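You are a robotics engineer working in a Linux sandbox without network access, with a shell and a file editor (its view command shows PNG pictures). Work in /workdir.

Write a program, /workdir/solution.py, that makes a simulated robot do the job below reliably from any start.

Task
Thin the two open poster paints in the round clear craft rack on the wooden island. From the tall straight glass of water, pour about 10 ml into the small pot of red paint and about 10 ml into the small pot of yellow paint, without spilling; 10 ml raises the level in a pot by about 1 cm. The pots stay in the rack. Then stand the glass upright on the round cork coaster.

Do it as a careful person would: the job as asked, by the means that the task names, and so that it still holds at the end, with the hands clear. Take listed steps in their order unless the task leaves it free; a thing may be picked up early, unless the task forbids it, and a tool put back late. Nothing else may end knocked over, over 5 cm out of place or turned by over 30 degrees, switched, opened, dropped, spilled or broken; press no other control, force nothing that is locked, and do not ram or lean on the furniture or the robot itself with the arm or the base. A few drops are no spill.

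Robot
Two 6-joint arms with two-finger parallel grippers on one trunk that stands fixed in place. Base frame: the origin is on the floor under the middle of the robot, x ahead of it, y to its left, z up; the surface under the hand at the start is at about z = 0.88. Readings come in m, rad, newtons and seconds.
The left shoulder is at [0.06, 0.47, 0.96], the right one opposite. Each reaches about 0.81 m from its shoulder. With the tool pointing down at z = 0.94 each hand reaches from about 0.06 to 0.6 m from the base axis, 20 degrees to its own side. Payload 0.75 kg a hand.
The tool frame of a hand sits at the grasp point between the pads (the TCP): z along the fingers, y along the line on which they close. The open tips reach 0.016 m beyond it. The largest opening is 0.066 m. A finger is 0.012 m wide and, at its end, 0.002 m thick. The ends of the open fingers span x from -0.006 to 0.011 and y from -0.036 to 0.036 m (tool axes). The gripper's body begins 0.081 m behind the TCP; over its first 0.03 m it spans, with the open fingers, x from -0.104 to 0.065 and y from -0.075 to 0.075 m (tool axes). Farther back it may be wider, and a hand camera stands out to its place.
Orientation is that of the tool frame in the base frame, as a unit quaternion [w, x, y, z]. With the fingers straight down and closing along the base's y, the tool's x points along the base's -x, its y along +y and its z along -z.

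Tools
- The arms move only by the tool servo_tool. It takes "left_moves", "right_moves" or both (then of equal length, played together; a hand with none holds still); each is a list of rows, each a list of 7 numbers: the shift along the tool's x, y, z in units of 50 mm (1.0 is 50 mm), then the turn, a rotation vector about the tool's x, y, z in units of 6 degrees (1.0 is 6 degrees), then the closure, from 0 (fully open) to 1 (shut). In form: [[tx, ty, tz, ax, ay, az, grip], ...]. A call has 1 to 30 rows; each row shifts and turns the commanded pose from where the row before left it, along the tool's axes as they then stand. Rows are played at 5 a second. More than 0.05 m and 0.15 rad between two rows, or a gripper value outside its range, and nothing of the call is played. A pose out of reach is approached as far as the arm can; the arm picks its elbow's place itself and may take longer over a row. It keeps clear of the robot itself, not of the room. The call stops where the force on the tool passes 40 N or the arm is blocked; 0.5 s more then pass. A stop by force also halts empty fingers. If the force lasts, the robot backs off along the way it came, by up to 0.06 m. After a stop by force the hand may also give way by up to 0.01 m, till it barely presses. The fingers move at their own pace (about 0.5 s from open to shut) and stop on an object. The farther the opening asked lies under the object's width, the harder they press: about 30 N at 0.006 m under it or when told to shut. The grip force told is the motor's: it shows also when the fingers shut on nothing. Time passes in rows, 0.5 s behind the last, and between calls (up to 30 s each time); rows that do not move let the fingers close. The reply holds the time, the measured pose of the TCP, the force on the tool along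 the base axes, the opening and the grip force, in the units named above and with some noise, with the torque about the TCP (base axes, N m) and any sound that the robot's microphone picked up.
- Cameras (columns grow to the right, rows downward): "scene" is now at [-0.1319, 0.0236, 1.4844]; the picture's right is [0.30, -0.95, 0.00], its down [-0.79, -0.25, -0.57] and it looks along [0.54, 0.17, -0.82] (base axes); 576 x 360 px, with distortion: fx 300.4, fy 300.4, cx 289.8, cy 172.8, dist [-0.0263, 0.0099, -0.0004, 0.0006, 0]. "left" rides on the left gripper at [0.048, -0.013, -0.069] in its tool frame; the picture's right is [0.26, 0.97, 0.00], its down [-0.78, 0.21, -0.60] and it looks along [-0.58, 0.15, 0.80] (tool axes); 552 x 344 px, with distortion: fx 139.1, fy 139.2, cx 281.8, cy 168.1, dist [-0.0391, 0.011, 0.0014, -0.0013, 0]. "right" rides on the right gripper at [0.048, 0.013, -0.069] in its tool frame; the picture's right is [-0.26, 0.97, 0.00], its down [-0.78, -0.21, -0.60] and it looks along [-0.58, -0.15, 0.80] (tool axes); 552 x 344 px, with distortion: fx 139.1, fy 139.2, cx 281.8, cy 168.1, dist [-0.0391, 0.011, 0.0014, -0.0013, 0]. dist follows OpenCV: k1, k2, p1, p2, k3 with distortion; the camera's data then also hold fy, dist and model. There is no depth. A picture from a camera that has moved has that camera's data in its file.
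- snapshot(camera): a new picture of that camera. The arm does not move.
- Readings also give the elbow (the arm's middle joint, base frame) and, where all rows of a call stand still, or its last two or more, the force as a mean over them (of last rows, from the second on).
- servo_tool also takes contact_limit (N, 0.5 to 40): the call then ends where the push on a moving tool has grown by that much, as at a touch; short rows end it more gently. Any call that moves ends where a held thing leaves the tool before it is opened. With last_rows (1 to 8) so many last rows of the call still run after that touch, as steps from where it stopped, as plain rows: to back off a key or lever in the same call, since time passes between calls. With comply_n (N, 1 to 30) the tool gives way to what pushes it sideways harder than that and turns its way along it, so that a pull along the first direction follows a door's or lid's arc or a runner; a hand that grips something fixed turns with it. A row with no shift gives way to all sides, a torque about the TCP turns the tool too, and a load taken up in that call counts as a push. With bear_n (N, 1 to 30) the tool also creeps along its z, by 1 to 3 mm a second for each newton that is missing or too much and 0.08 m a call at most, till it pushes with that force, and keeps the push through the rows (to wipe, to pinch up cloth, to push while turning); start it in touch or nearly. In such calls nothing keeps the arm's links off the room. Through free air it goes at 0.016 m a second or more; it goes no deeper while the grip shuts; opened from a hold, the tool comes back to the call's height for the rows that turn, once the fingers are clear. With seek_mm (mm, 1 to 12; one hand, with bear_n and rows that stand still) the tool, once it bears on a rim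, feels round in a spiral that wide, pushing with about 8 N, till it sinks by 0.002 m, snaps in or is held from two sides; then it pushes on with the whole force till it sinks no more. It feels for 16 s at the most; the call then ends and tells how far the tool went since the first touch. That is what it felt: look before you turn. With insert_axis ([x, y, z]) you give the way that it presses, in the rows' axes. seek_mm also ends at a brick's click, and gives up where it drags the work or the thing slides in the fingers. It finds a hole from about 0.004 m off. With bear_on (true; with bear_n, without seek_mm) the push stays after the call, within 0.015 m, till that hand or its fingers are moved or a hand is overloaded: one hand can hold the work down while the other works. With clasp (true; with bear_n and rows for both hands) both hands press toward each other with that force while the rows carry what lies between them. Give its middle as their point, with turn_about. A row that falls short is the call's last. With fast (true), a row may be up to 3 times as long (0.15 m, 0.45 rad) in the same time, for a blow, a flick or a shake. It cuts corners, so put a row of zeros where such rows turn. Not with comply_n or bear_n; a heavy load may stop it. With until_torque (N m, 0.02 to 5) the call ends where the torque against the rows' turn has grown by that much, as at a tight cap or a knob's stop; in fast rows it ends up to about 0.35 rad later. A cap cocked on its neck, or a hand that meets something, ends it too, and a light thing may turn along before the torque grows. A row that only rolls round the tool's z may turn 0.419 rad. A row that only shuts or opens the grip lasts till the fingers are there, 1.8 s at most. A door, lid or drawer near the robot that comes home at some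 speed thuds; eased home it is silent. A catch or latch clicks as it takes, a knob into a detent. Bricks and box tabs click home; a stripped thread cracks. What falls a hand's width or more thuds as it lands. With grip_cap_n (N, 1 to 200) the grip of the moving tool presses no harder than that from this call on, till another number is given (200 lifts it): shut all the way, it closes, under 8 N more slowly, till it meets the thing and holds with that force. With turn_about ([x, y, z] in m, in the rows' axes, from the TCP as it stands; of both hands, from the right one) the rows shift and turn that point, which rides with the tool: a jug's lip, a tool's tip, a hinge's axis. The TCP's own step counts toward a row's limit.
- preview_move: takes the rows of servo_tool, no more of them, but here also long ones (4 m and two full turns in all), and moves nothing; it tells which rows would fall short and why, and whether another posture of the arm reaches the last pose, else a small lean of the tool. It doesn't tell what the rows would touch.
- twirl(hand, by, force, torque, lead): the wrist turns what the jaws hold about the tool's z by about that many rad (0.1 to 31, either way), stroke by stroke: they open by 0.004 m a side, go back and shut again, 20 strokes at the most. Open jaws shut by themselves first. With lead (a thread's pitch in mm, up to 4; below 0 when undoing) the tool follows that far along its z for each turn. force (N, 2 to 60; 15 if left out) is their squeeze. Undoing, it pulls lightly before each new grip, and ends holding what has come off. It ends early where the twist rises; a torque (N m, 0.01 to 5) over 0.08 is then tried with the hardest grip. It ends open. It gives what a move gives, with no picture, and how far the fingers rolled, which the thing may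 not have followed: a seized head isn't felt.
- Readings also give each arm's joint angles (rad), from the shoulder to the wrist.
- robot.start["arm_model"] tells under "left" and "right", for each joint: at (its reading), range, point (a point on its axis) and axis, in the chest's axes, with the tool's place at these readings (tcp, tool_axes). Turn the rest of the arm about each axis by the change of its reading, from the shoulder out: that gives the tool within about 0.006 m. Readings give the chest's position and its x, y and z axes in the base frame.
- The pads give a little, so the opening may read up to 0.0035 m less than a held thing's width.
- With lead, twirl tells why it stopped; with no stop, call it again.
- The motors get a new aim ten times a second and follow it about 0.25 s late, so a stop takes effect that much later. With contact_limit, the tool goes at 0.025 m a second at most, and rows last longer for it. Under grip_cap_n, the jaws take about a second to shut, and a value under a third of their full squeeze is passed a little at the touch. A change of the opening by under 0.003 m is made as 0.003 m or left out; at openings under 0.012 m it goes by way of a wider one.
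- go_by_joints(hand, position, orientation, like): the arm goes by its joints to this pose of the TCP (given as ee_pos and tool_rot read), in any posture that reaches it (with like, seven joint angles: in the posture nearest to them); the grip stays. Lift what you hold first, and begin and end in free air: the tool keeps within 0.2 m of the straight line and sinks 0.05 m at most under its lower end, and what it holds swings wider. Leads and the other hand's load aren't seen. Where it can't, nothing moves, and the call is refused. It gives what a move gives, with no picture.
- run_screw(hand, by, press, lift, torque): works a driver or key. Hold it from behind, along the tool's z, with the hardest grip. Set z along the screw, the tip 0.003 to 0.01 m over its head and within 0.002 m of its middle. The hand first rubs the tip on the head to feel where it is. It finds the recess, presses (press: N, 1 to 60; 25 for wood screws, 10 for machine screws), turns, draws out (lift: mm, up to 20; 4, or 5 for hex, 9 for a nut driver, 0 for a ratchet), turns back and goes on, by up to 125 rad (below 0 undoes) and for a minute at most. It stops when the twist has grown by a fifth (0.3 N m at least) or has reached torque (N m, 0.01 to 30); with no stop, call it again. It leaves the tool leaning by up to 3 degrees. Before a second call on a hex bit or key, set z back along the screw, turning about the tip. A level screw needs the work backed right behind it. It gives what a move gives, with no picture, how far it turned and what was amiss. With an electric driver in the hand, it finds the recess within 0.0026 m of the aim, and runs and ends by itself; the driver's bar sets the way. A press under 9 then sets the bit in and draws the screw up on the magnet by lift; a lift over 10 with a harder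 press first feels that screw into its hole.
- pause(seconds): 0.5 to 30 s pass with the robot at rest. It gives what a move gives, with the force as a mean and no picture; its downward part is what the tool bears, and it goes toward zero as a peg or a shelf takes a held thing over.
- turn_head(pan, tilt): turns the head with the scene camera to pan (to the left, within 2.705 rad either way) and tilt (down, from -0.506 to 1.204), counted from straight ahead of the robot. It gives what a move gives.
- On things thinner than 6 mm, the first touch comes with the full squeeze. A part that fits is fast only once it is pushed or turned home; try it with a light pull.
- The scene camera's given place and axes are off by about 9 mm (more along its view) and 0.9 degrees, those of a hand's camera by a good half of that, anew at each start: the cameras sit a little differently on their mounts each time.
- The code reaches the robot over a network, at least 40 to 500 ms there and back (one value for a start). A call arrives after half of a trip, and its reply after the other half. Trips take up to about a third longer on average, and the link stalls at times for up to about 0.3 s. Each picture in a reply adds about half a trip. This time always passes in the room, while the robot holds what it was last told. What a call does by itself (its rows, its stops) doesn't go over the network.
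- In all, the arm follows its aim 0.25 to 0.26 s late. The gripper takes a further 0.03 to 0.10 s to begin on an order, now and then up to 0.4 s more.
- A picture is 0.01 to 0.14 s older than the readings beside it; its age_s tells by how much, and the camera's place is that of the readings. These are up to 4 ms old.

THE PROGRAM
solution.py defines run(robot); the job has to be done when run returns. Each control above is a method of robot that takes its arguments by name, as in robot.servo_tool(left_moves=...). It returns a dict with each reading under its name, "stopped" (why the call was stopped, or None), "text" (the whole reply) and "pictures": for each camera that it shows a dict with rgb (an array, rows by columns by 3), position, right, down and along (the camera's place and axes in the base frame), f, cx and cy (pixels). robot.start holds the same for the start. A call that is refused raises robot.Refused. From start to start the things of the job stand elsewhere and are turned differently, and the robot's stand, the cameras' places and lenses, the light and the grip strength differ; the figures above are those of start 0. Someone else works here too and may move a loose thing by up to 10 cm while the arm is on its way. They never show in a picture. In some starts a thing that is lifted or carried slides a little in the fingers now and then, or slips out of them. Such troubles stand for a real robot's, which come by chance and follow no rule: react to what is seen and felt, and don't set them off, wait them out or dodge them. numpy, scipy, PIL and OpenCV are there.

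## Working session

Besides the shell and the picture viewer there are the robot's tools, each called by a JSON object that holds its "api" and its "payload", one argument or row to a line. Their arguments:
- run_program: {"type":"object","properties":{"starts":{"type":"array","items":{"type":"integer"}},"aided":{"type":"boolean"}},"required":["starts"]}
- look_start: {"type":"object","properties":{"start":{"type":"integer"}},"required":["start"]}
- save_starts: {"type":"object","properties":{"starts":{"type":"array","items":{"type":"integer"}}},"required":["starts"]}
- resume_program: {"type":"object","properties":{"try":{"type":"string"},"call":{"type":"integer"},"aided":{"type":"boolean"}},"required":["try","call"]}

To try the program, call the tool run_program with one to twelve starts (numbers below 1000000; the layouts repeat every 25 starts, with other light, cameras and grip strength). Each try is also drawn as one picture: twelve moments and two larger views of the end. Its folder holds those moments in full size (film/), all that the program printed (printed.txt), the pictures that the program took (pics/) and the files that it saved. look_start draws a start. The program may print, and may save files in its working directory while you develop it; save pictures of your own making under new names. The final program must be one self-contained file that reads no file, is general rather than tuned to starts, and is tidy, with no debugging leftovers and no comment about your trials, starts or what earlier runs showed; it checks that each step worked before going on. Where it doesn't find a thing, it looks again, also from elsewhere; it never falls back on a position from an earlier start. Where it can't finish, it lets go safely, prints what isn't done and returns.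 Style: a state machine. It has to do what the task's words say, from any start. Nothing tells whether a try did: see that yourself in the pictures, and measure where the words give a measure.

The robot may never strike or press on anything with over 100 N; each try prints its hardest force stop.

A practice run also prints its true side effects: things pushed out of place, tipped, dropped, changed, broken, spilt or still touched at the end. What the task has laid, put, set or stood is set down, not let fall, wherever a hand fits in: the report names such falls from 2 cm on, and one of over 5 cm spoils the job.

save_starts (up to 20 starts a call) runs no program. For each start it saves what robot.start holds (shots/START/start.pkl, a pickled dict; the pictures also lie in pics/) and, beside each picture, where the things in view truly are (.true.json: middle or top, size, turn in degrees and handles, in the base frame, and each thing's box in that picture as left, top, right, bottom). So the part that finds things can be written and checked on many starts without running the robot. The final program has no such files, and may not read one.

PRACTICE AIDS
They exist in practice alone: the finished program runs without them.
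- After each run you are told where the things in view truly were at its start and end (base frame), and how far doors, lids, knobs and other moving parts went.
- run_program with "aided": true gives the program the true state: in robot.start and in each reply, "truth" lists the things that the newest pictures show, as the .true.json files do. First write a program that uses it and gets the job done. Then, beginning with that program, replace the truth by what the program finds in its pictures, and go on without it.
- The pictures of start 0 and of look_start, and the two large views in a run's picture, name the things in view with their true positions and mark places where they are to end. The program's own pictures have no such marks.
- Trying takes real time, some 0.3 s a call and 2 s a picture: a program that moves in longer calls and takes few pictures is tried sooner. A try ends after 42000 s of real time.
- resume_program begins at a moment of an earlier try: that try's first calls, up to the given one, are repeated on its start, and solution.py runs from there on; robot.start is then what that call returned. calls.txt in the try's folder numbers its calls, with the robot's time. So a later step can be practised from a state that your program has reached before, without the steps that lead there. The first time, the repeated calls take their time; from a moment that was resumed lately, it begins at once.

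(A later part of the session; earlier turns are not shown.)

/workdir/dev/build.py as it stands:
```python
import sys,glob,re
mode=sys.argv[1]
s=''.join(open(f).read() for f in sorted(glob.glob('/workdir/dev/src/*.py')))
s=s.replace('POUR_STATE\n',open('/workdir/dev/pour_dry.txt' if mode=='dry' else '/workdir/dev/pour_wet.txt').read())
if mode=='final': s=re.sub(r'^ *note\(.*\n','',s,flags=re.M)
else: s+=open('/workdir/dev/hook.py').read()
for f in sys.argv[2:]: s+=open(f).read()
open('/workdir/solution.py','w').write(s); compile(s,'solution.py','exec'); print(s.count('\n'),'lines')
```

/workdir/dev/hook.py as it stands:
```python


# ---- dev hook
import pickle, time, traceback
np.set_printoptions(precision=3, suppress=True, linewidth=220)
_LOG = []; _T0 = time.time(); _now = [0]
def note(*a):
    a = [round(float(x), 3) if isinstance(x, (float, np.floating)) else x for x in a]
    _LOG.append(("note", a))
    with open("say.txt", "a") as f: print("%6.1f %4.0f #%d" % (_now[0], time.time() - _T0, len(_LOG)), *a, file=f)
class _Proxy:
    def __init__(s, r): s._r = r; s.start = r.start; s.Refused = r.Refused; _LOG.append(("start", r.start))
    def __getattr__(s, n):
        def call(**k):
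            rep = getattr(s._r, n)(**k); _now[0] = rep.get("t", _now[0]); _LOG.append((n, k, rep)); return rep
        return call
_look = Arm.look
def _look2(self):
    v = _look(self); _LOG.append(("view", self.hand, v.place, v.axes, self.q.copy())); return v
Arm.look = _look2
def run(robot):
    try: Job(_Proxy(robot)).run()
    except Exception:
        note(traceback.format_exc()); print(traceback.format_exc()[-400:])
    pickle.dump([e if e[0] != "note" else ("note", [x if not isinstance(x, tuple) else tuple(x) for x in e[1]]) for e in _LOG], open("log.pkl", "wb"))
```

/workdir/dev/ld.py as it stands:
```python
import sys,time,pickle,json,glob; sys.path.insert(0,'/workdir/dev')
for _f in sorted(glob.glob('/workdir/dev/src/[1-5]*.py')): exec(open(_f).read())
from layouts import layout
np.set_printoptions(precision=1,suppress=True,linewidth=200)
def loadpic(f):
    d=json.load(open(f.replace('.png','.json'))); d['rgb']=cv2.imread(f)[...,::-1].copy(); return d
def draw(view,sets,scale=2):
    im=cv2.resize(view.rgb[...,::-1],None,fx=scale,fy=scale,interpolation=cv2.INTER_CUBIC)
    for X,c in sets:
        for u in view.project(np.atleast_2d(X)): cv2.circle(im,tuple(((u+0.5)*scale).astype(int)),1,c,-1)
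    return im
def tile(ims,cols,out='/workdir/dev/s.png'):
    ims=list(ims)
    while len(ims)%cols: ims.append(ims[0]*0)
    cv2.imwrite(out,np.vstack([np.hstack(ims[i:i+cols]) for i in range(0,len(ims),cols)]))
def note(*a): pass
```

```bash
cd /workdir/dev; python build.py final; python lint.py; grep -c "interrupted\|note(" ../solution.py; for s in 212 143 147 149; do echo == $s; grep -E "cycle|sight pot|TROUBLE" ../runs/038_start$s/say.txt | cut -c1-130; done; python lv.py 038 240
```

```text
1748 lines
unused run
attr __doc__
attr __doc__
attr __doc__
attr __doc__
Counter()
[]
0
== 212
  61.5   98 #85 sight pot [ 2.616 -5.731  0.036] 0.702
  78.6  147 #126 cycle red 70.5 10.008 0.0 0.841 0.0 75.25 65.418 [-0.241  1.468  1.492]
  81.1  194 #135 cycle red 72.3 10.063 0.084 0.82 0.01 76.064 66.181 [-0.27   1.104  1.452]
  84.0  266 #144 cycle red 74.1 9.992 0.106 0.843 0.02 76.822 66.128 [-1.208  0.882  0.731]
  87.1  355 #153 cycle red 75.9 8.948 0.525 0.905 0.756 74.595 65.831 [-1.572  0.687  2.391]
  90.5  454 #162 cycle red 77.644 4.099 0.583 0.087 6.051 74.136 65.939 [-0.617  0.52   2.737]
  90.5  454 #164 TROUBLE interrupted 
 100.6  590 #184 sight pot [0.129 1.306 0.363] 0.66
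 115.1  643 #214 TROUBLE the glass slid in the fingers 
 123.4  672 #232 sight pot [-0.683 -0.595 -0.005] 0.691
 215.6  880 #378 sight pot [ 2.811 -5.955  0.062] 0.66
 231.6  933 #417 cycle red 77.644 5.544 0.39 0.747 5.754 74.208 65.782 [-0.568  1.101 -0.469]
 234.7 1003 #426 cycle red 76.098 4.091 0.646 0.083 6.132 74.984 66.54 [ 0.696  2.202 -0.394]
 237.8 1072 #435 cycle red 76.698 0.0 2.133 -0.005 9.535 73.422 66.117 [-0.538  1.765  1.718]
 256.6 1217 #455 sight pot [ 1.545  8.885 10.458] 0.702
 264.4 1235 #469 TROUBLE the glass slid in the fingers 
 349.8 1421 #608 sight pot [ 6.745  7.002 12.896] 0.66
 367.0 1462 #649 cycle yellow 70.5 11.359 0.0 0.873 0.0 75.25 65.815 [-0.105  0.674  1.428]
 369.6 1497 #658 cycle yellow 72.3 11.949 0.14 0.884 0.021 75.942 66.142 [-0.287  0.608  1.757]
 372.4 1566 #667 cycle yellow 74.1 11.737 0.13 0.878 0.021 76.802 65.994 [0.52  0.242 1.939]
 375.5 1640 #676 cycle yellow 75.9 11.733 0.179 0.874 0.039 77.731 66.178 [0.176 0.34  1.688]
 378.9 1739 #685 cycle yellow 77.7 8.724 0.874 0.811 2.245 75.5 66.178 [-0.029  0.503  1.302]
 382.4 1861 #694 cycle yellow 78.519 6.828 0.703 0.693 5.28 75.277 66.171 [-0.08   0.182  1.761]
 385.9 1968 #703 cycle yellow 78.876 3.069 0.706 0.01 8.704 75.164 65.671 [-0.475  0.552  1.795]
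 479.2 2250 #849 sight pot [ 8.792  8.675 14.688] 0.553
 496.3 2312 #890 cycle yellow 78.876 5.389 0.436 0.507 8.312 75.202 65.229 [-0.02  -0.016 -1.052]
 499.6 2365 #899 cycle yellow 77.476 5.663 0.528 0.491 8.423 76.403 65.819 [-0.052 -0.025 -0.966]
 502.9 2445 #908 cycle yellow 78.076 3.891 0.673 0.006 8.724 76.543 65.803 [ 0.217  0.264 -0.613]
 506.4 2531 #917 cycle yellow 78.676 0.0 1.343 0.01 10.714 75.597 66.125 [-0.489  0.584 -0.632]
== 143
  54.3   89 #83 sight pot [ 3.879 -4.402 -6.947] 0.702
  68.4  118 #122 cycle red 70.5 9.803 0.0 0.606 0.0 75.25 65.484 [ 0.677 -0.674  0.58 ]
  70.5  147 #131 cycle red 72.3 9.856 0.071 0.572 0.009 76.066 66.547 [ 0.632 -0.645  0.51 ]
  73.1  212 #140 cycle red 74.1 9.983 0.101 0.576 0.018 76.849 65.951 [ 0.674 -0.93   0.402]
  75.8  281 #149 cycle red 75.9 9.931 0.158 0.607 0.033 77.85 65.721 [ 0.651 -0.231  1.134]
  78.7  365 #158 cycle red 77.7 10.022 0.184 0.637 0.045 79.123 66.032 [ 0.72  -0.005  1.214]
  82.1  471 #167 cycle red 79.5 4.774 1.899 0.481 4.811 76.811 66.102 [1.052 0.681 2.072]
  85.5  565 #176 cycle red 79.559 6.232 0.849 0.321 7.835 76.466 66.069 [0.756 0.056 1.625]
  85.5  565 #178 TROUBLE interrupted 
  94.8  628 #198 sight pot [ 0.252  1.003 -0.755] 0.606
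 114.6  683 #255 cycle red 79.559 2.983 0.698 0.264 8.021 76.411 65.229 [-0.496 -0.457  1.652]
 117.5  730 #264 cycle red 78.359 3.88 0.723 0.267 8.29 77.136 65.958 [-0.72  -0.104  2.727]
 120.5  806 #273 cycle red 78.959 5.084 0.833 0.086 10.032 76.081 65.997 [-0.829 -0.624  3.044]
 138.9  885 #293 sight pot [ 3.772  2.212 15.556] 0.702
 153.4  923 #334 cycle yellow 70.5 11.883 0.0 0.69 0.0 75.25 65.677 [-1.623  0.584 -1.379]
 155.5  947 #343 cycle yellow 72.3 11.97 0.08 0.702 0.01 76.046 66.12 [-1.692  0.716 -1.084]
 158.0 1002 #352 cycle yellow 74.1 11.99 0.108 0.699 0.019 76.828 65.779 [-2.084  0.754 -1.094]
 160.7 1056 #361 cycle yellow 75.9 12.003 0.116 0.713 0.027 77.809 65.758 [-2.155  0.792 -0.737]
 163.6 1120 #370 cycle yellow 77.7 10.009 0.725 0.696 1.388 75.874 65.891 [-1.803  0.841 -0.42 ]
 166.7 1218 #379 cycle yellow 78.906 10.177 0.798 0.673 2.121 76.341 66.107 [-1.984  0.614 -0.9  ]
 170.0 1299 #388 cycle yellow 80.053 5.519 0.587 0.485 6.826 76.174 65.566 [-1.931  0.691 -0.432]
 244.6 1493 #528 sight pot [ 8.046  1.492 11.509] 0.521
 258.2 1549 #567 cycle yellow 80.053 4.863 0.415 0.514 7.11 76.184 65.358 [-0.51  -1.111  1.734]
 261.1 1595 #576 cycle yellow 78.353 4.629 0.485 0.473 7.563 76.913 65.962 [ 0.135 -0.849  1.371]
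 264.2 1679 #585 cycle yellow 78.953 3.932 0.545 0.383 8.388 76.569 65.846 [ 0.571 -0.789  1.402]
 267.5 1771 #594 cycle yellow 79.453 3.642 0.59 0.262 9.476 76.427 65.846 [ 0.4   -0.416  1.345]
== 147
  73.6  113 #99 sight pot [29.023  6.447 -9.036] 0.702
  90.7  162 #140 cycle red 70.5 10.602 0.0 0.651 0.0 75.25 65.771 [ 0.464  1.518 -2.599]
  93.1  219 #149 cycle red 72.3 10.734 0.084 0.653 0.01 76.063 65.876 [ 1.136  1.253 -1.765]
  95.8  294 #158 cycle red 74.1 9.862 0.439 0.688 0.356 74.363 66.538 [ 0.604  1.881 -2.58 ]
  98.5  393 #167 cycle red 75.9 10.152 0.68 0.721 0.38 76.319 65.91 [ 1.55   1.407 -0.865]
 101.6  501 #176 cycle red 77.7 5.025 0.969 0.451 6.411 73.631 65.984 [ 0.279  1.051 -1.993]
 101.6  501 #178 TROUBLE interrupted 
 111.5  670 #198 sight pot [ 1.297 -1.199 -2.319] 0.585
 125.8  727 #237 cycle red 77.7 5.286 0.521 0.55 6.102 73.604 65.521 [-0.675  0.262 -1.05 ]
 128.6  789 #246 cycle red 75.9 4.767 0.57 0.473 6.483 74.399 66.039 [-0.401  0.604 -0.488]
 131.4  881 #255 cycle red 76.5 4.927 0.379 0.135 6.19 75.51 64.322 [-0.337  5.893 -0.22 ]
 137.9 1062 #270 cycle red 77.1 4.623 0.381 0.108 6.293 76.177 65.848 [ 0.666 -0.951  1.57 ]
 140.9 1156 #279 cycle red 77.7 3.452 0.696 0.033 7.364 75.362 66.053 [ 1.031 -1.39   2.056]
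 143.9 1261 #288 cycle red 78.3 0.0 1.471 0.02 9.869 74.969 65.714 [ 1.393 -1.53   1.953]
 252.2 1655 #448 sight pot [-1.013  3.405  1.602] 0.722
 260.0 1673 #462 TROUBLE the glass slid in the fingers 
 268.4 1704 #480 sight pot [ 2.337 -0.081 -3.552] 0.66
 283.7 1744 #521 cycle yellow 70.5 11.089 0.0 0.764 0.0 75.25 65.775 [-1.473  0.745  0.211]
 285.9 1782 #530 cycle yellow 72.3 11.156 0.065 0.764 0.009 76.047 66.244 [-0.85   1.595  1.718]
 288.6 1852 #539 cycle yellow 74.1 11.054 0.107 0.771 0.022 76.769 65.502 [-0.921  1.313  1.307]
 291.4 1927 #548 cycle yellow 75.9 10.936 0.186 0.782 0.056 77.628 65.281 [-1.213  0.935  0.516]
 294.4 2020 #557 cycle yellow 77.7 10.124 0.536 0.823 0.754 76.311 66.131 [-1.016  1.532  0.972]
 297.8 2118 #566 cycle yellow 79.444 5.152 0.405 0.204 5.762 75.841 65.859 [-1.19   1.783  0.976]
 301.2 2201 #575 cycle yellow 79.396 3.373 0.77 0.02 8.372 75.812 65.417 [-1.241  1.2    1.39 ]
 389.1 2449 #726 sight pot [-6.875  6.295 -0.732] 0.479
 404.6 2508 #767 cycle yellow 79.396 3.649 0.674 0.233 8.732 75.831 65.203 [-1.81   0.048 -0.003]
 407.7 2563 #776 cycle yellow 77.996 3.355 1.226 0.027 8.857 76.668 65.973 [-1.943  0.205  0.605]
== 149
  70.6  102 #89 sight pot [  0.401   2.777 -16.152] 0.656
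  86.0  142 #128 cycle red 70.5 9.78 0.0 0.662 0.0 75.25 65.305 [-0.227  0.587 -0.374]
  88.3  191 #137 cycle red 72.3 9.552 0.119 0.642 0.022 75.854 66.121 [ 0.353  0.574 -0.069]
  91.1  254 #146 cycle red 74.1 10.247 0.168 0.643 0.027 76.769 64.336 [-2.739  8.218  0.451]
  91.1  254 #148 TROUBLE the lip is no longer over the red pot 
 189.3  570 #302 sight pot [  0.106  -2.9   -12.092] 0.652
 204.3  618 #341 cycle red 74.1 9.448 0.069 0.646 0.014 76.802 65.429 [ 0.712  0.82  -0.025]
 207.2  682 #350 cycle red 75.9 8.852 0.579 0.75 0.686 74.82 65.798 [0.698 1.017 0.828]
 210.4  772 #359 cycle red 77.66 6.733 0.877 0.616 3.296 74.415 66.008 [0.738 0.946 0.558]
 213.5  849 #368 cycle red 78.149 6.231 1.265 0.339 7.498 74.267 66.008 [0.449 0.987 0.553]
 213.5  849 #370 TROUBLE interrupted 
 222.7  982 #390 sight pot [-0.237 -0.123 -1.162] 0.511
 238.4 1040 #431 cycle red 78.149 4.036 0.865 0.288 8.152 74.271 65.112 [ 0.021  0.509 -0.992]
 241.4 1090 #440 cycle red 76.549 4.664 1.678 0.067 9.953 73.284 66.104 [-0.326  1.537  2.375]
 258.8 1230 #460 sight pot [ 8.134 -1.966 21.321] 0.702
 273.3 1270 #499 cycle yellow 70.5 11.582 0.0 0.475 0.0 75.25 65.929 [-1.142  1.412 -0.386]
 275.8 1302 #508 cycle yellow 72.3 9.909 0.768 0.461 1.17 70.694 66.385 [ 0.309  1.771 -0.611]
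 278.6 1361 #517 cycle yellow 73.854 9.935 0.894 0.457 2.079 71.021 64.165 [-9.625 -0.703 -0.041]
 278.6 1361 #519 TROUBLE the lip is no longer over the yellow pot 
 361.7 1587 #664 sight pot [ 6.78  -8.183 12.998] 0.691
 376.9 1630 #703 cycle yellow 73.854 10.185 0.528 0.467 1.663 71.215 65.766 [0.14  1.638 0.515]
 379.9 1680 #712 cycle yellow 75.0 10.285 0.783 0.482 1.818 73.41 66.012 [0.212 1.602 0.748]
 382.9 1769 #721 cycle yellow 76.512 10.083 0.66 0.538 1.878 74.648 66.242 [0.332 2.016 0.935]
 386.0 1868 #730 cycle yellow 78.012 8.093 0.689 0.43 3.751 74.423 66.35 [-0.051  2.065  1.614]
 389.6 1962 #739 cycle yellow 79.103 4.378 0.879 0.201 8.226 74.281 66.35 [0.761 1.846 0.513]
 474.4 2192 #882 sight pot [  5.665 -14.54   15.314] 0.447
 489.4 2241 #921 cycle yellow 79.103 4.043 0.797 0.165 8.553 74.376 65.259 [ 0.928  1.724 -0.939]
 492.6 2285 #930 cycle yellow 77.303 4.091 0.847 0.15 9.01 74.991 66.429 [ 1.132  1.909 -0.979]
```

View /workdir/dev/s.png

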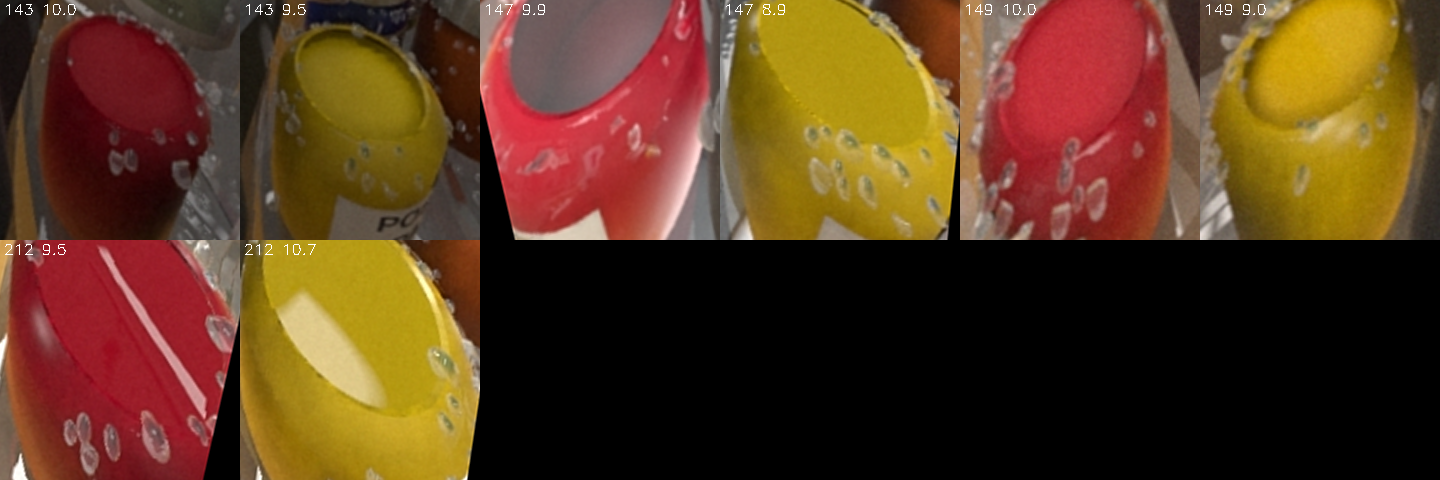

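{"api": "run_program", "payload": {
  "starts": [224,225,226,227,228,229,230,231,232,233,234,235]
}}

```text
start 224: the program ran to its end; ended at 302 s after 172 calls; force stops 0; side effects: none; picture: runs/039_start224/film.png
truly, at the start (base frame, m): tall glass middle [0.441, -0.027, 0.955], turned 92.0 degrees; poster paint pot middle [0.486, 0.269, 0.92], turned -82.0 degrees; poster paint pot middle [0.474, 0.12, 0.92], turned -90.0 degrees; coaster middle [0.469, -0.15, 0.883], turned 43.0 degrees; paint pot lid middle [0.443, 0.21, 0.951], turned -90.0 degrees; paint pot lid middle [0.45, 0.163, 0.951], turned -90.0 degrees; poster paint pot middle [0.443, 0.21, 0.92], turned -90.0 degrees; paint pot lid middle [0.491, 0.18, 0.951], turned -90.0 degrees; poster paint pot middle [0.45, 0.163, 0.92], turned -90.0 degrees; glue cap middle [0.551, 0.22, 1.029], turned -90.0 degrees; wooden craft stick middle [0.524, 0.127, 0.983], turned -90.0 degrees; glue cap middle [0.545, 0.288, 1.029], turned -90.0 degrees; wooden craft stick middle [0.535, 0.126, 0.983], turned -90.0 degrees; poster paint pot middle [0.491, 0.18, 0.92], turned -90.0 degrees; wooden craft stick middle [0.546, 0.125, 0.984], turned -90.0 degrees; glue cap middle [0.581, 0.181, 1.023], turned -90.0 degrees
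truly, at the end (base frame, m): tall glass middle [0.472, -0.147, 0.961], turned 97.0 degrees; poster paint pot middle [0.486, 0.269, 0.92], turned -82.0 degrees; poster paint pot middle [0.474, 0.12, 0.92], turned -90.0 degrees; coaster middle [0.47, -0.149, 0.883], turned 43.0 degrees; glue cap middle [0.545, 0.288, 1.029], turned -90.0 degrees; paint pot lid middle [0.35, 0.46, 0.886], turned -90.0 degrees; paint pot lid middle [0.35, 0.4, 0.886], turned -90.0 degrees; glue cap middle [0.551, 0.22, 1.029], turned -90.0 degrees; paint pot lid middle [0.443, 0.21, 0.951], turned -90.0 degrees; craft glue bottle middle [0.545, 0.288, 0.954], turned -90.0 degrees; poster paint pot middle [0.443, 0.21, 0.92], turned -90.0 degrees; glue cap middle [0.581, 0.181, 1.023], turned -90.0 degrees; paint pot lid middle [0.491, 0.18, 0.951], turned -90.0 degrees; tacky glue bottle middle [0.551, 0.22, 0.956], turned -90.0 degrees; paint pot lid middle [0.45, 0.163, 0.951], turned -90.0 degrees
truly, parts that move: craft turntable turns from 0 (shut) to 360 (open) degrees: -0 at the start, -0 to -0 on the way, -0 at the end
The red paint has got about 9.0 ml.
The yellow paint has got about 8.9 ml.
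Both paints are thinned; the glass is on the coaster.

start 225: the program ran to its end; ended at 310 s after 179 calls; force stops 0; side effects: none; picture: runs/039_start225/film.png
truly, at the start (base frame, m): tall glass middle [0.393, -0.059, 0.955], turned 12.0 degrees; poster paint pot middle [0.328, 0.258, 0.92], turned -90.0 degrees; poster paint pot middle [0.343, 0.12, 0.92], turned -90.0 degrees; coaster middle [0.522, -0.134, 0.883], turned 153.0 degrees; glue cap middle [0.42, 0.22, 1.029], turned -90.0 degrees; glue cap middle [0.414, 0.288, 1.029], turned -90.0 degrees; paint pot lid middle [0.312, 0.21, 0.951], turned -90.0 degrees; glue cap middle [0.45, 0.181, 1.023], turned -90.0 degrees; paint pot lid middle [0.319, 0.163, 0.951], turned -90.0 degrees; wooden craft stick middle [0.393, 0.127, 0.983], turned -90.0 degrees; paint pot lid middle [0.36, 0.18, 0.951], turned -90.0 degrees; wooden craft stick middle [0.404, 0.126, 0.983], turned -90.0 degrees; wooden craft stick middle [0.415, 0.125, 0.984], turned -90.0 degrees; wooden craft stick middle [0.426, 0.125, 0.984], turned -90.0 degrees; tacky glue bottle middle [0.42, 0.22, 0.956], turned -90.0 degrees; poster paint pot middle [0.312, 0.21, 0.92], turned -90.0 degrees
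truly, at the end (base frame, m): tall glass middle [0.522, -0.133, 0.961], turned -28.0 degrees; poster paint pot middle [0.328, 0.258, 0.92], turned -90.0 degrees; poster paint pot middle [0.343, 0.12, 0.92], turned -90.0 degrees; coaster middle [0.522, -0.134, 0.883], turned 153.0 degrees; glue cap middle [0.414, 0.288, 1.029], turned -90.0 degrees; glue cap middle [0.42, 0.22, 1.029], turned -90.0 degrees; paint pot lid middle [0.35, 0.46, 0.886], turned -90.0 degrees; craft glue bottle middle [0.414, 0.288, 0.954], turned -90.0 degrees; paint pot lid middle [0.35, 0.4, 0.886], turned -90.0 degrees; glue cap middle [0.45, 0.181, 1.023], turned -90.0 degrees; tacky glue bottle middle [0.42, 0.22, 0.956], turned -90.0 degrees; paint pot lid middle [0.312, 0.21, 0.951], turned -90.0 degrees; paint pot lid middle [0.36, 0.18, 0.951], turned -90.0 degrees; poster paint pot middle [0.312, 0.21, 0.92], turned -90.0 degrees; paint pot lid middle [0.319, 0.163, 0.951], turned -90.0 degrees; paper glue bottle middle [0.45, 0.181, 0.953], turned -90.0 degrees
truly, parts that move: craft turntable turns from 0 (shut) to 360 (open) degrees: -0 at the start, -0 to -0 on the way, -0 at the end
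take: the glass may have been moved
The red paint has got about 9.0 ml.
The yellow paint has got about 9.6 ml.
Both paints are thinned; the glass is on the coaster.

start 226: the program ran to its end; ended at 549 s after 280 calls; force stops 0; side effects: none; picture: runs/039_start226/film.png
truly, at the start (base frame, m): tall glass middle [0.435, -0.085, 0.955], turned 63.0 degrees; poster paint pot middle [0.328, 0.208, 0.92], turned -90.0 degrees; poster paint pot middle [0.343, 0.07, 0.92], turned -90.0 degrees; coaster middle [0.617, -0.213, 0.883], turned -10.0 degrees; paint pot lid middle [0.319, 0.113, 0.951], turned -90.0 degrees; wooden craft stick middle [0.393, 0.077, 0.983], turned -90.0 degrees; wooden craft stick middle [0.404, 0.076, 0.983], turned -90.0 degrees; glue cap middle [0.42, 0.17, 1.029], turned -90.0 degrees; paint pot lid middle [0.312, 0.16, 0.951], turned -90.0 degrees; wooden craft stick middle [0.415, 0.075, 0.984], turned -90.0 degrees; paint pot lid middle [0.361, 0.13, 0.951], turned -90.0 degrees; wooden craft stick middle [0.426, 0.075, 0.984], turned -90.0 degrees; glue cap middle [0.45, 0.131, 1.023], turned -90.0 degrees; art brush middle [0.415, 0.033, 0.967], turned -90.0 degrees; poster paint pot middle [0.319, 0.113, 0.92], turned -90.0 degrees; glue cap middle [0.414, 0.238, 1.029], turned -90.0 degrees
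truly, at the end (base frame, m): tall glass middle [0.621, -0.216, 0.961], turned 33.0 degrees; poster paint pot middle [0.328, 0.208, 0.92], turned -90.0 degrees; poster paint pot middle [0.343, 0.07, 0.92], turned -90.0 degrees; coaster middle [0.617, -0.213, 0.883], turned -10.0 degrees; glue cap middle [0.414, 0.238, 1.029], turned -90.0 degrees; paint pot lid middle [0.4, 0.41, 0.886], turned -90.0 degrees; glue cap middle [0.42, 0.17, 1.029], turned -90.0 degrees; paint pot lid middle [0.4, 0.35, 0.886], turned -90.0 degrees; craft glue bottle middle [0.414, 0.238, 0.954], turned -90.0 degrees; glue cap middle [0.45, 0.131, 1.023], turned -90.0 degrees; tacky glue bottle middle [0.42, 0.17, 0.956], turned -90.0 degrees; paint pot lid middle [0.312, 0.16, 0.951], turned -90.0 degrees
truly, parts that move: craft turntable turns from 0 (shut) to 360 (open) degrees: -0 at the start, -0 to -0 on the way, -0 at the end
take: the glass may have been moved
The red paint has got about 9.4 ml.
The glass slid in the fingers and is put back.
The yellow paint has got about 9.1 ml.
Both paints are thinned; the glass is on the coaster.

start 227: the program ran to its end; ended at 599 s after 338 calls; force stops 0; side effects: none; picture: runs/039_start227/film.png
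truly, at the start (base frame, m): tall glass middle [0.389, 0.021, 0.955], turned -131.0 degrees; poster paint pot middle [0.414, 0.268, 0.92], turned 80.0 degrees; poster paint pot middle [0.412, 0.12, 0.92], turned -90.0 degrees; coaster middle [0.584, -0.081, 0.883], turned -68.0 degrees; paint pot lid middle [0.381, 0.21, 0.951], turned -90.0 degrees; paint pot lid middle [0.388, 0.163, 0.951], turned -90.0 degrees; glue cap middle [0.489, 0.22, 1.029], turned -90.0 degrees; glue cap middle [0.483, 0.288, 1.029], turned -90.0 degrees; paint pot lid middle [0.429, 0.18, 0.951], turned -90.0 degrees; poster paint pot middle [0.381, 0.21, 0.92], turned -90.0 degrees; poster paint pot middle [0.388, 0.163, 0.92], turned -90.0 degrees; wooden craft stick middle [0.462, 0.127, 0.983], turned -90.0 degrees; wooden craft stick middle [0.473, 0.126, 0.983], turned -90.0 degrees; glue cap middle [0.519, 0.181, 1.023], turned -90.0 degrees; wooden craft stick middle [0.484, 0.125, 0.984], turned -90.0 degrees; poster paint pot middle [0.429, 0.18, 0.92], turned -90.0 degrees
truly, at the end (base frame, m): tall glass middle [0.584, -0.081, 0.961], turned 174.0 degrees; poster paint pot middle [0.421, 0.275, 0.92], turned 75.0 degrees; poster paint pot middle [0.405, 0.128, 0.92], turned -96.0 degrees; coaster middle [0.585, -0.08, 0.883], turned -68.0 degrees; glue cap middle [0.492, 0.288, 1.029], turned -96.0 degrees; glue cap middle [0.491, 0.22, 1.029], turned -96.0 degrees; paint pot lid middle [0.45, 0.46, 0.886], turned -90.0 degrees; paint pot lid middle [0.45, 0.4, 0.886], turned -90.0 degrees; craft glue bottle middle [0.492, 0.288, 0.954], turned -96.0 degrees; paint pot lid middle [0.383, 0.221, 0.951], turned -96.0 degrees; glue cap middle [0.517, 0.178, 1.023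], turned -96.0 degrees; tacky glue bottle middle [0.491, 0.22, 0.956], turned -96.0 degrees; poster paint pot middle [0.383, 0.221, 0.92], turned -96.0 degrees; paint pot lid middle [0.428, 0.186, 0.951], turned -96.0 degrees; paint pot lid middle [0.387, 0.173, 0.951], turned -95.0 degrees; wooden craft stick middle [0.455, 0.131, 0.982], turned -96.0 degrees
truly, parts that move: craft turntable turns from 0 (shut) to 360 (open) degrees: -0 at the start, -5.6 to -0 on the way, -5.6 at the end
The red paint has got about 10.3 ml.
aim: the glass slid in the fingers
pour: the lip is no longer over the yellow pot
aim: the glass slid in the fingers
aim: the right hand's grip does not serve for the yellow pot
aim: the yellow pot was lost from sight
The yellow paint has got about 16.0 ml.
Both paints are thinned; the glass is on the coaster.

start 228: the program ran to its end; ended at 414 s after 260 calls; force stops 0; side effects: none; picture: runs/039_start228/film.png
truly, at the start (base frame, m): tall glass middle [0.454, -0.276, 0.955], turned -28.0 degrees; poster paint pot middle [0.378, 0.137, 0.92], turned -90.0 degrees; poster paint pot middle [0.393, -0.001, 0.92], turned -90.0 degrees; coaster middle [0.664, -0.212, 0.883], turned 24.0 degrees; paint pot lid middle [0.35, 0.41, 0.886], turned -90.0 degrees; art brush middle [0.465, -0.038, 0.967], turned -90.0 degrees; paint pot lid middle [0.35, 0.35, 0.886], turned -90.0 degrees; wooden craft stick middle [0.443, 0.006, 0.983], turned -90.0 degrees; wooden craft stick middle [0.454, 0.005, 0.983], turned -90.0 degrees; wooden craft stick middle [0.465, 0.004, 0.984], turned -90.0 degrees; wooden craft stick middle [0.476, 0.004, 0.984], turned -90.0 degrees; paint pot lid middle [0.369, 0.042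, 0.951], turned -90.0 degrees; poster paint pot middle [0.369, 0.042, 0.92], turned -90.0 degrees; paint pot lid middle [0.411, 0.059, 0.951], turned -90.0 degrees; paint pot lid middle [0.362, 0.089, 0.951], turned -90.0 degrees; glue cap middle [0.5, 0.06, 1.023], turned -90.0 degrees
truly, at the end (base frame, m): tall glass middle [0.669, -0.211, 0.961], turned -86.0 degrees; poster paint pot middle [0.378, 0.137, 0.92], turned -90.0 degrees; poster paint pot middle [0.393, -0.001, 0.92], turned -90.0 degrees; coaster middle [0.664, -0.212, 0.883], turned 24.0 degrees; paint pot lid middle [0.35, 0.41, 0.886], turned -90.0 degrees; paint pot lid middle [0.35, 0.35, 0.886], turned -90.0 degrees; glue cap middle [0.464, 0.167, 1.029], turned -90.0 degrees
truly, parts that move: craft turntable turns from 0 (shut) to 360 (open) degrees: -0 at the start, -0 to -0 on the way, -0 at the end
The glass slid in the fingers and is put back.
The red paint has got about 9.6 ml.
The yellow paint has got about 8.9 ml.
Both paints are thinned; the glass is on the coaster.

start 229: the program ran to its end; ended at 250 s after 135 calls; force stops 0; side effects: none; picture: runs/039_start229/film.png
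truly, at the start (base frame, m): tall glass middle [0.283, -0.252, 0.955], turned -48.0 degrees; poster paint pot middle [0.378, -0.017, 0.92], turned -90.0 degrees; poster paint pot middle [0.393, -0.155, 0.92], turned -90.0 degrees; coaster middle [0.536, -0.334, 0.883], turned -131.0 degrees; art brush middle [0.465, -0.192, 0.967], turned -90.0 degrees; wooden craft stick middle [0.443, -0.148, 0.983], turned -90.0 degrees; paint pot lid middle [0.35, 0.26, 0.886], turned -90.0 degrees; wooden craft stick middle [0.454, -0.149, 0.983], turned -90.0 degrees; wooden craft stick middle [0.465, -0.15, 0.984], turned -90.0 degrees; paint pot lid middle [0.369, -0.112, 0.951], turned -90.0 degrees; wooden craft stick middle [0.476, -0.15, 0.984], turned -90.0 degrees; paint pot lid middle [0.41, -0.095, 0.951], turned -90.0 degrees; poster paint pot middle [0.369, -0.112, 0.92], turned -90.0 degrees; paint pot lid middle [0.35, 0.2, 0.886], turned -90.0 degrees; paint pot lid middle [0.362, -0.065, 0.951], turned -90.0 degrees; glue cap middle [0.5, -0.094, 1.023], turned -90.0 degrees
truly, at the end (base frame, m): tall glass middle [0.537, -0.329, 0.961], turned -96.0 degrees; poster paint pot middle [0.378, -0.017, 0.92], turned -90.0 degrees; poster paint pot middle [0.393, -0.155, 0.92], turned -90.0 degrees; coaster middle [0.536, -0.334, 0.883], turned -131.0 degrees; art brush middle [0.465, -0.192, 0.967], turned -90.0 degrees; paint pot lid middle [0.35, 0.26, 0.886], turned -90.0 degrees; wooden craft stick middle [0.443, -0.148, 0.982], turned -90.0 degrees; wooden craft stick middle [0.454, -0.149, 0.983], turned -90.0 degrees; wooden craft stick middle [0.465, -0.149, 0.984], turned -90.0 degrees; wooden craft stick middle [0.476, -0.15, 0.984], turned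 -90.0 degrees; paint pot lid middle [0.35, 0.2, 0.886], turned -90.0 degrees
truly, parts that move: craft turntable turns from 0 (shut) to 360 (open) degrees: -0 at the start, -0 to -0 on the way, -0 at the end
The red paint has got about 10.6 ml.
The yellow paint has got about 9.1 ml.
Both paints are thinned; the glass is on the coaster.

start 230: the program ran to its end; ended at 382 s after 193 calls; force stops 0; side effects: none; picture: runs/039_start230/film.png
truly, at the start (base frame, m): tall glass middle [0.327, -0.089, 0.955], turned -71.0 degrees; poster paint pot middle [0.378, 0.169, 0.92], turned -90.0 degrees; poster paint pot middle [0.393, 0.031, 0.92], turned -90.0 degrees; coaster middle [0.586, -0.15, 0.883], turned -67.0 degrees; paint pot lid middle [0.362, 0.121, 0.951], turned -90.0 degrees; paint pot lid middle [0.369, 0.074, 0.951], turned -90.0 degrees; glue cap middle [0.47, 0.131, 1.029], turned -90.0 degrees; glue cap middle [0.464, 0.199, 1.029], turned -90.0 degrees; paint pot lid middle [0.411, 0.091, 0.951], turned -90.0 degrees; poster paint pot middle [0.362, 0.121, 0.92], turned -90.0 degrees; poster paint pot middle [0.369, 0.074, 0.92], turned -90.0 degrees; wooden craft stick middle [0.443, 0.038, 0.983], turned -90.0 degrees; wooden craft stick middle [0.454, 0.037, 0.983], turned -90.0 degrees; glue cap middle [0.5, 0.092, 1.023], turned -90.0 degrees; wooden craft stick middle [0.465, 0.036, 0.984], turned -90.0 degrees; poster paint pot middle [0.411, 0.091, 0.92], turned -90.0 degrees
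truly, at the end (base frame, m): tall glass middle [0.584, -0.148, 0.961], turned -90.0 degrees; poster paint pot middle [0.378, 0.169, 0.92], turned -90.0 degrees; poster paint pot middle [0.393, 0.031, 0.92], turned -90.0 degrees; coaster middle [0.587, -0.15, 0.883], turned -67.0 degrees; paint pot lid middle [0.35, 0.45, 0.886], turned -90.0 degrees; paint pot lid middle [0.35, 0.51, 0.886], turned -90.0 degrees; glue cap middle [0.464, 0.199, 1.029], turned -90.0 degrees; craft glue bottle middle [0.464, 0.199, 0.954], turned -90.0 degrees; glue cap middle [0.47, 0.131, 1.029], turned -90.0 degrees
truly, parts that move: craft turntable turns from 0 (shut) to 360 (open) degrees: -0 at the start, -0 to -0 on the way, -0 at the end
The red paint has got about 10.1 ml.
aim: the glass slid in the fingers
The yellow paint has got about 9.3 ml.
Both paints are thinned; the glass is on the coaster.

start 231: the program ran to its end; ended at 488 s after 290 calls; force stops 0; side effects: none; picture: runs/039_start231/film.png
truly, at the start (base frame, m): tall glass middle [0.591, -0.107, 0.955], turned -136.0 degrees; poster paint pot middle [0.45, 0.158, 0.92], turned -90.0 degrees; poster paint pot middle [0.465, 0.02, 0.92], turned -90.0 degrees; coaster middle [0.546, -0.25, 0.883], turned 37.0 degrees; paint pot lid middle [0.434, 0.11, 0.951], turned -90.0 degrees; paint pot lid middle [0.441, 0.063, 0.951], turned -90.0 degrees; poster paint pot middle [0.434, 0.11, 0.92], turned -90.0 degrees; paint pot lid middle [0.482, 0.08, 0.951], turned -90.0 degrees; poster paint pot middle [0.441, 0.063, 0.92], turned -90.0 degrees; glue cap middle [0.542, 0.12, 1.029], turned -90.0 degrees; glue cap middle [0.536, 0.188, 1.029], turned -90.0 degrees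; wooden craft stick middle [0.515, 0.027, 0.983], turned -90.0 degrees; wooden craft stick middle [0.526, 0.026, 0.983], turned -90.0 degrees; poster paint pot middle [0.482, 0.08, 0.92], turned -90.0 degrees; wooden craft stick middle [0.537, 0.025, 0.984], turned -90.0 degrees; glue cap middle [0.572, 0.081, 1.023], turned -90.0 degrees
truly, at the end (base frame, m): tall glass middle [0.553, -0.251, 0.961], turned -159.0 degrees; poster paint pot middle [0.449, 0.156, 0.92], turned -89.0 degrees; poster paint pot middle [0.467, 0.019, 0.92], turned -89.0 degrees; coaster middle [0.546, -0.25, 0.883], turned 37.0 degrees; glue cap middle [0.534, 0.188, 1.029], turned -89.0 degrees; paint pot lid middle [0.5, 0.36, 0.886], turned -90.0 degrees; paint pot lid middle [0.5, 0.3, 0.886], turned -90.0 degrees
truly, parts that move: craft turntable turns from 0 (shut) to 360 (open) degrees: -0 at the start, -0 to 1.2 on the way, 1.2 at the end
stand_aside: the place for the glass is too near the table's edge
stand_aside: the place for the glass is too near the table's edge
The red paint has got about 10.1 ml.
The yellow paint has got about 8.9 ml.
Both paints are thinned; the glass is on the coaster.

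start 232: the program ran to its end; ended at 235 s after 130 calls; force stops 0; side effects: something was spilt; picture: runs/039_start232/film.png
truly, at the start (base frame, m): tall glass middle [0.475, -0.211, 0.955], turned -56.0 degrees; poster paint pot middle [0.378, 0.08, 0.92], turned -90.0 degrees; poster paint pot middle [0.393, -0.058, 0.92], turned -90.0 degrees; coaster middle [0.594, -0.267, 0.883], turned 170.0 degrees; art brush middle [0.465, -0.095, 0.967], turned -90.0 degrees; wooden craft stick middle [0.443, -0.051, 0.983], turned -90.0 degrees; wooden craft stick middle [0.454, -0.052, 0.983], turned -90.0 degrees; paint pot lid middle [0.35, 0.41, 0.886], turned -90.0 degrees; wooden craft stick middle [0.465, -0.053, 0.984], turned -90.0 degrees; paint pot lid middle [0.369, -0.015, 0.951], turned -90.0 degrees; wooden craft stick middle [0.476, -0.053, 0.984], turned -90.0 degrees; paint pot lid middle [0.35, 0.35, 0.886], turned -90.0 degrees; paint pot lid middle [0.41, 0.002, 0.951], turned -90.0 degrees; poster paint pot middle [0.369, -0.015, 0.92], turned -90.0 degrees; paint pot lid middle [0.362, 0.032, 0.951], turned -90.0 degrees; glue cap middle [0.5, 0.003, 1.023], turned -90.0 degrees
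truly, at the end (base frame, m): tall glass middle [0.596, -0.262, 0.961], turned -13.0 degrees; poster paint pot middle [0.378, 0.08, 0.92], turned -90.0 degrees; poster paint pot middle [0.393, -0.058, 0.92], turned -90.0 degrees; coaster middle [0.594, -0.267, 0.883], turned 170.0 degrees; paint pot lid middle [0.35, 0.41, 0.886], turned -90.0 degrees; paint pot lid middle [0.35, 0.35, 0.886], turned -90.0 degrees; glue cap middle [0.464, 0.11, 1.029], turned -90.0 degrees
truly, parts that move: craft turntable turns from 0 (shut) to 360 (open) degrees: -0 at the start, -0 to -0 on the way, -0 at the end
The red paint has got about 12.0 ml.
The yellow paint has got about 9.1 ml.
Both paints are thinned; the glass is on the coaster.

start 233: the program ran to its end; ended at 249 s after 134 calls; force stops 0; side effects: none; picture: runs/039_start233/film.png
truly, at the start (base frame, m): tall glass middle [0.365, -0.331, 0.955], turned -114.0 degrees; poster paint pot middle [0.328, -0.031, 0.92], turned -90.0 degrees; poster paint pot middle [0.343, -0.169, 0.92], turned -90.0 degrees; coaster middle [0.518, -0.376, 0.883], turned -148.0 degrees; art brush middle [0.415, -0.206, 0.967], turned -90.0 degrees; wooden craft stick middle [0.393, -0.162, 0.983], turned -90.0 degrees; wooden craft stick middle [0.404, -0.163, 0.983], turned -90.0 degrees; wooden craft stick middle [0.415, -0.164, 0.984], turned -90.0 degrees; paint pot lid middle [0.3, 0.31, 0.886], turned -90.0 degrees; wooden craft stick middle [0.426, -0.164, 0.984], turned -90.0 degrees; paint pot lid middle [0.319, -0.126, 0.951], turned -90.0 degrees; paint pot lid middle [0.3, 0.25, 0.886], turned -90.0 degrees; paint pot lid middle [0.36, -0.109, 0.951], turned -90.0 degrees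; poster paint pot middle [0.319, -0.126, 0.92], turned -90.0 degrees; green pencil middle [0.46, -0.146, 0.971], turned -90.0 degrees; glue cap middle [0.45, -0.108, 1.023], turned -90.0 degrees
truly, at the end (base frame, m): tall glass middle [0.524, -0.377, 0.961], turned -39.0 degrees; poster paint pot middle [0.328, -0.031, 0.92], turned -90.0 degrees; poster paint pot middle [0.343, -0.169, 0.92], turned -90.0 degrees; coaster middle [0.518, -0.376, 0.883], turned -148.0 degrees; art brush middle [0.415, -0.206, 0.967], turned -90.0 degrees; paint pot lid middle [0.3, 0.31, 0.886], turned -90.0 degrees; wooden craft stick middle [0.404, -0.163, 0.983], turned -90.0 degrees; wooden craft stick middle [0.393, -0.162, 0.982], turned -90.0 degrees; wooden craft stick middle [0.415, -0.164, 0.984], turned -90.0 degrees; wooden craft stick middle [0.426, -0.164, 0.984], turned -90.0 degrees; paint pot lid middle [0.3, 0.25, 0.886], turned -90.0 degrees; glue cap middle [0.45, -0.108, 1.023], turned -90.0 degrees; green pencil middle [0.46, -0.146, 0.971], turned -90.0 degrees; green pencil middle [0.474, -0.151, 0.968], turned -90.0 degrees
truly, parts that move: craft turntable turns from 0 (shut) to 360 (open) degrees: -0 at the start, -0 to -0 on the way, -0 at the end
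take: the glass may have been moved
The red paint has got about 9.1 ml.
The yellow paint has got about 9.1 ml.
Both paints are thinned; the glass is on the coaster.

start 234: the program ran to its end; ended at 397 s after 181 calls; force stops 0; side effects: none; picture: runs/039_start234/film.png
truly, at the start (base frame, m): tall glass middle [0.483, -0.159, 0.955], turned -110.0 degrees; poster paint pot middle [0.335, 0.108, 0.92], turned -90.0 degrees; poster paint pot middle [0.35, -0.03, 0.92], turned -90.0 degrees; coaster middle [0.599, -0.369, 0.883], turned 61.0 degrees; art brush middle [0.422, -0.067, 0.967], turned -90.0 degrees; wooden craft stick middle [0.4, -0.023, 0.983], turned -90.0 degrees; paint pot lid middle [0.35, 0.31, 0.886], turned -90.0 degrees; wooden craft stick middle [0.411, -0.024, 0.983], turned -90.0 degrees; wooden craft stick middle [0.422, -0.025, 0.984], turned -90.0 degrees; wooden craft stick middle [0.433, -0.025, 0.984], turned -90.0 degrees; paint pot lid middle [0.326, 0.013, 0.951], turned -90.0 degrees; paint pot lid middle [0.35, 0.25, 0.886], turned -90.0 degrees; green pencil middle [0.467, -0.007, 0.971], turned -90.0 degrees; green pencil middle [0.481, -0.012, 0.968], turned -90.0 degrees; glue cap middle [0.457, 0.031, 1.023], turned -90.0 degrees; paint pot lid middle [0.368, 0.03, 0.951], turned -90.0 degrees
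truly, at the end (base frame, m): tall glass middle [0.598, -0.368, 0.961], turned -71.0 degrees; poster paint pot middle [0.335, 0.108, 0.92], turned -90.0 degrees; poster paint pot middle [0.35, -0.03, 0.92], turned -90.0 degrees; coaster middle [0.6, -0.369, 0.883], turned 61.0 degrees; paint pot lid middle [0.35, 0.31, 0.886], turned -90.0 degrees; glue cap middle [0.421, 0.138, 1.029], turned -90.0 degrees; paint pot lid middle [0.35, 0.25, 0.886], turned -90.0 degrees
truly, parts that move: craft turntable turns from 0 (shut) to 360 (open) degrees: -0 at the start, -0 to -0 on the way, -0 at the end
aim: the glass slid in the fingers
The red paint has got about 9.3 ml.
The yellow paint has got about 10.5 ml.
Both paints are thinned; the glass is on the coaster.

start 235: the program ran to its end; ended at 306 s after 180 calls; force stops 0; side effects: none; picture: runs/039_start235/film.png
truly, at the start (base frame, m): tall glass middle [0.437, -0.053, 0.955], turned 92.0 degrees; poster paint pot middle [0.393, 0.208, 0.92], turned -90.0 degrees; poster paint pot middle [0.408, 0.07, 0.92], turned -90.0 degrees; coaster middle [0.598, -0.169, 0.883], turned 24.0 degrees; paint pot lid middle [0.384, 0.113, 0.951], turned -90.0 degrees; paint pot lid middle [0.377, 0.16, 0.951], turned -90.0 degrees; wooden craft stick middle [0.458, 0.077, 0.983], turned -90.0 degrees; paint pot lid middle [0.425, 0.13, 0.951], turned -90.0 degrees; wooden craft stick middle [0.469, 0.076, 0.983], turned -90.0 degrees; poster paint pot middle [0.384, 0.113, 0.92], turned -90.0 degrees; glue cap middle [0.485, 0.17, 1.029], turned -90.0 degrees; poster paint pot middle [0.377, 0.16, 0.92], turned -90.0 degrees; wooden craft stick middle [0.48, 0.075, 0.984], turned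 -90.0 degrees; wooden craft stick middle [0.491, 0.075, 0.984], turned -90.0 degrees; art brush middle [0.48, 0.033, 0.967], turned -90.0 degrees; glue cap middle [0.515, 0.131, 1.023], turned -90.0 degrees
truly, at the end (base frame, m): tall glass middle [0.597, -0.168, 0.961], turned -1.0 degrees; poster paint pot middle [0.393, 0.208, 0.92], turned -90.0 degrees; poster paint pot middle [0.408, 0.07, 0.92], turned -90.0 degrees; coaster middle [0.598, -0.169, 0.883], turned 24.0 degrees; glue cap middle [0.479, 0.238, 1.029], turned -90.0 degrees; paint pot lid middle [0.4, 0.41, 0.886], turned -90.0 degrees; paint pot lid middle [0.4, 0.35, 0.886], turned -90.0 degrees; glue cap middle [0.485, 0.17, 1.029], turned -90.0 degrees; craft glue bottle middle [0.479, 0.238, 0.954], turned -90.0 degrees; paint pot lid middle [0.377, 0.16, 0.951], turned -90.0 degrees; glue cap middle [0.515, 0.131, 1.023], turned -90.0 degrees
truly, parts that move: craft turntable turns from 0 (shut) to 360 (open) degrees: -0 at the start, -0 to -0 on the way, -0 at the end
The red paint has got about 9.2 ml.
The yellow paint has got about 9.1 ml.
Both paints are thinned; the glass is on the coaster.
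```

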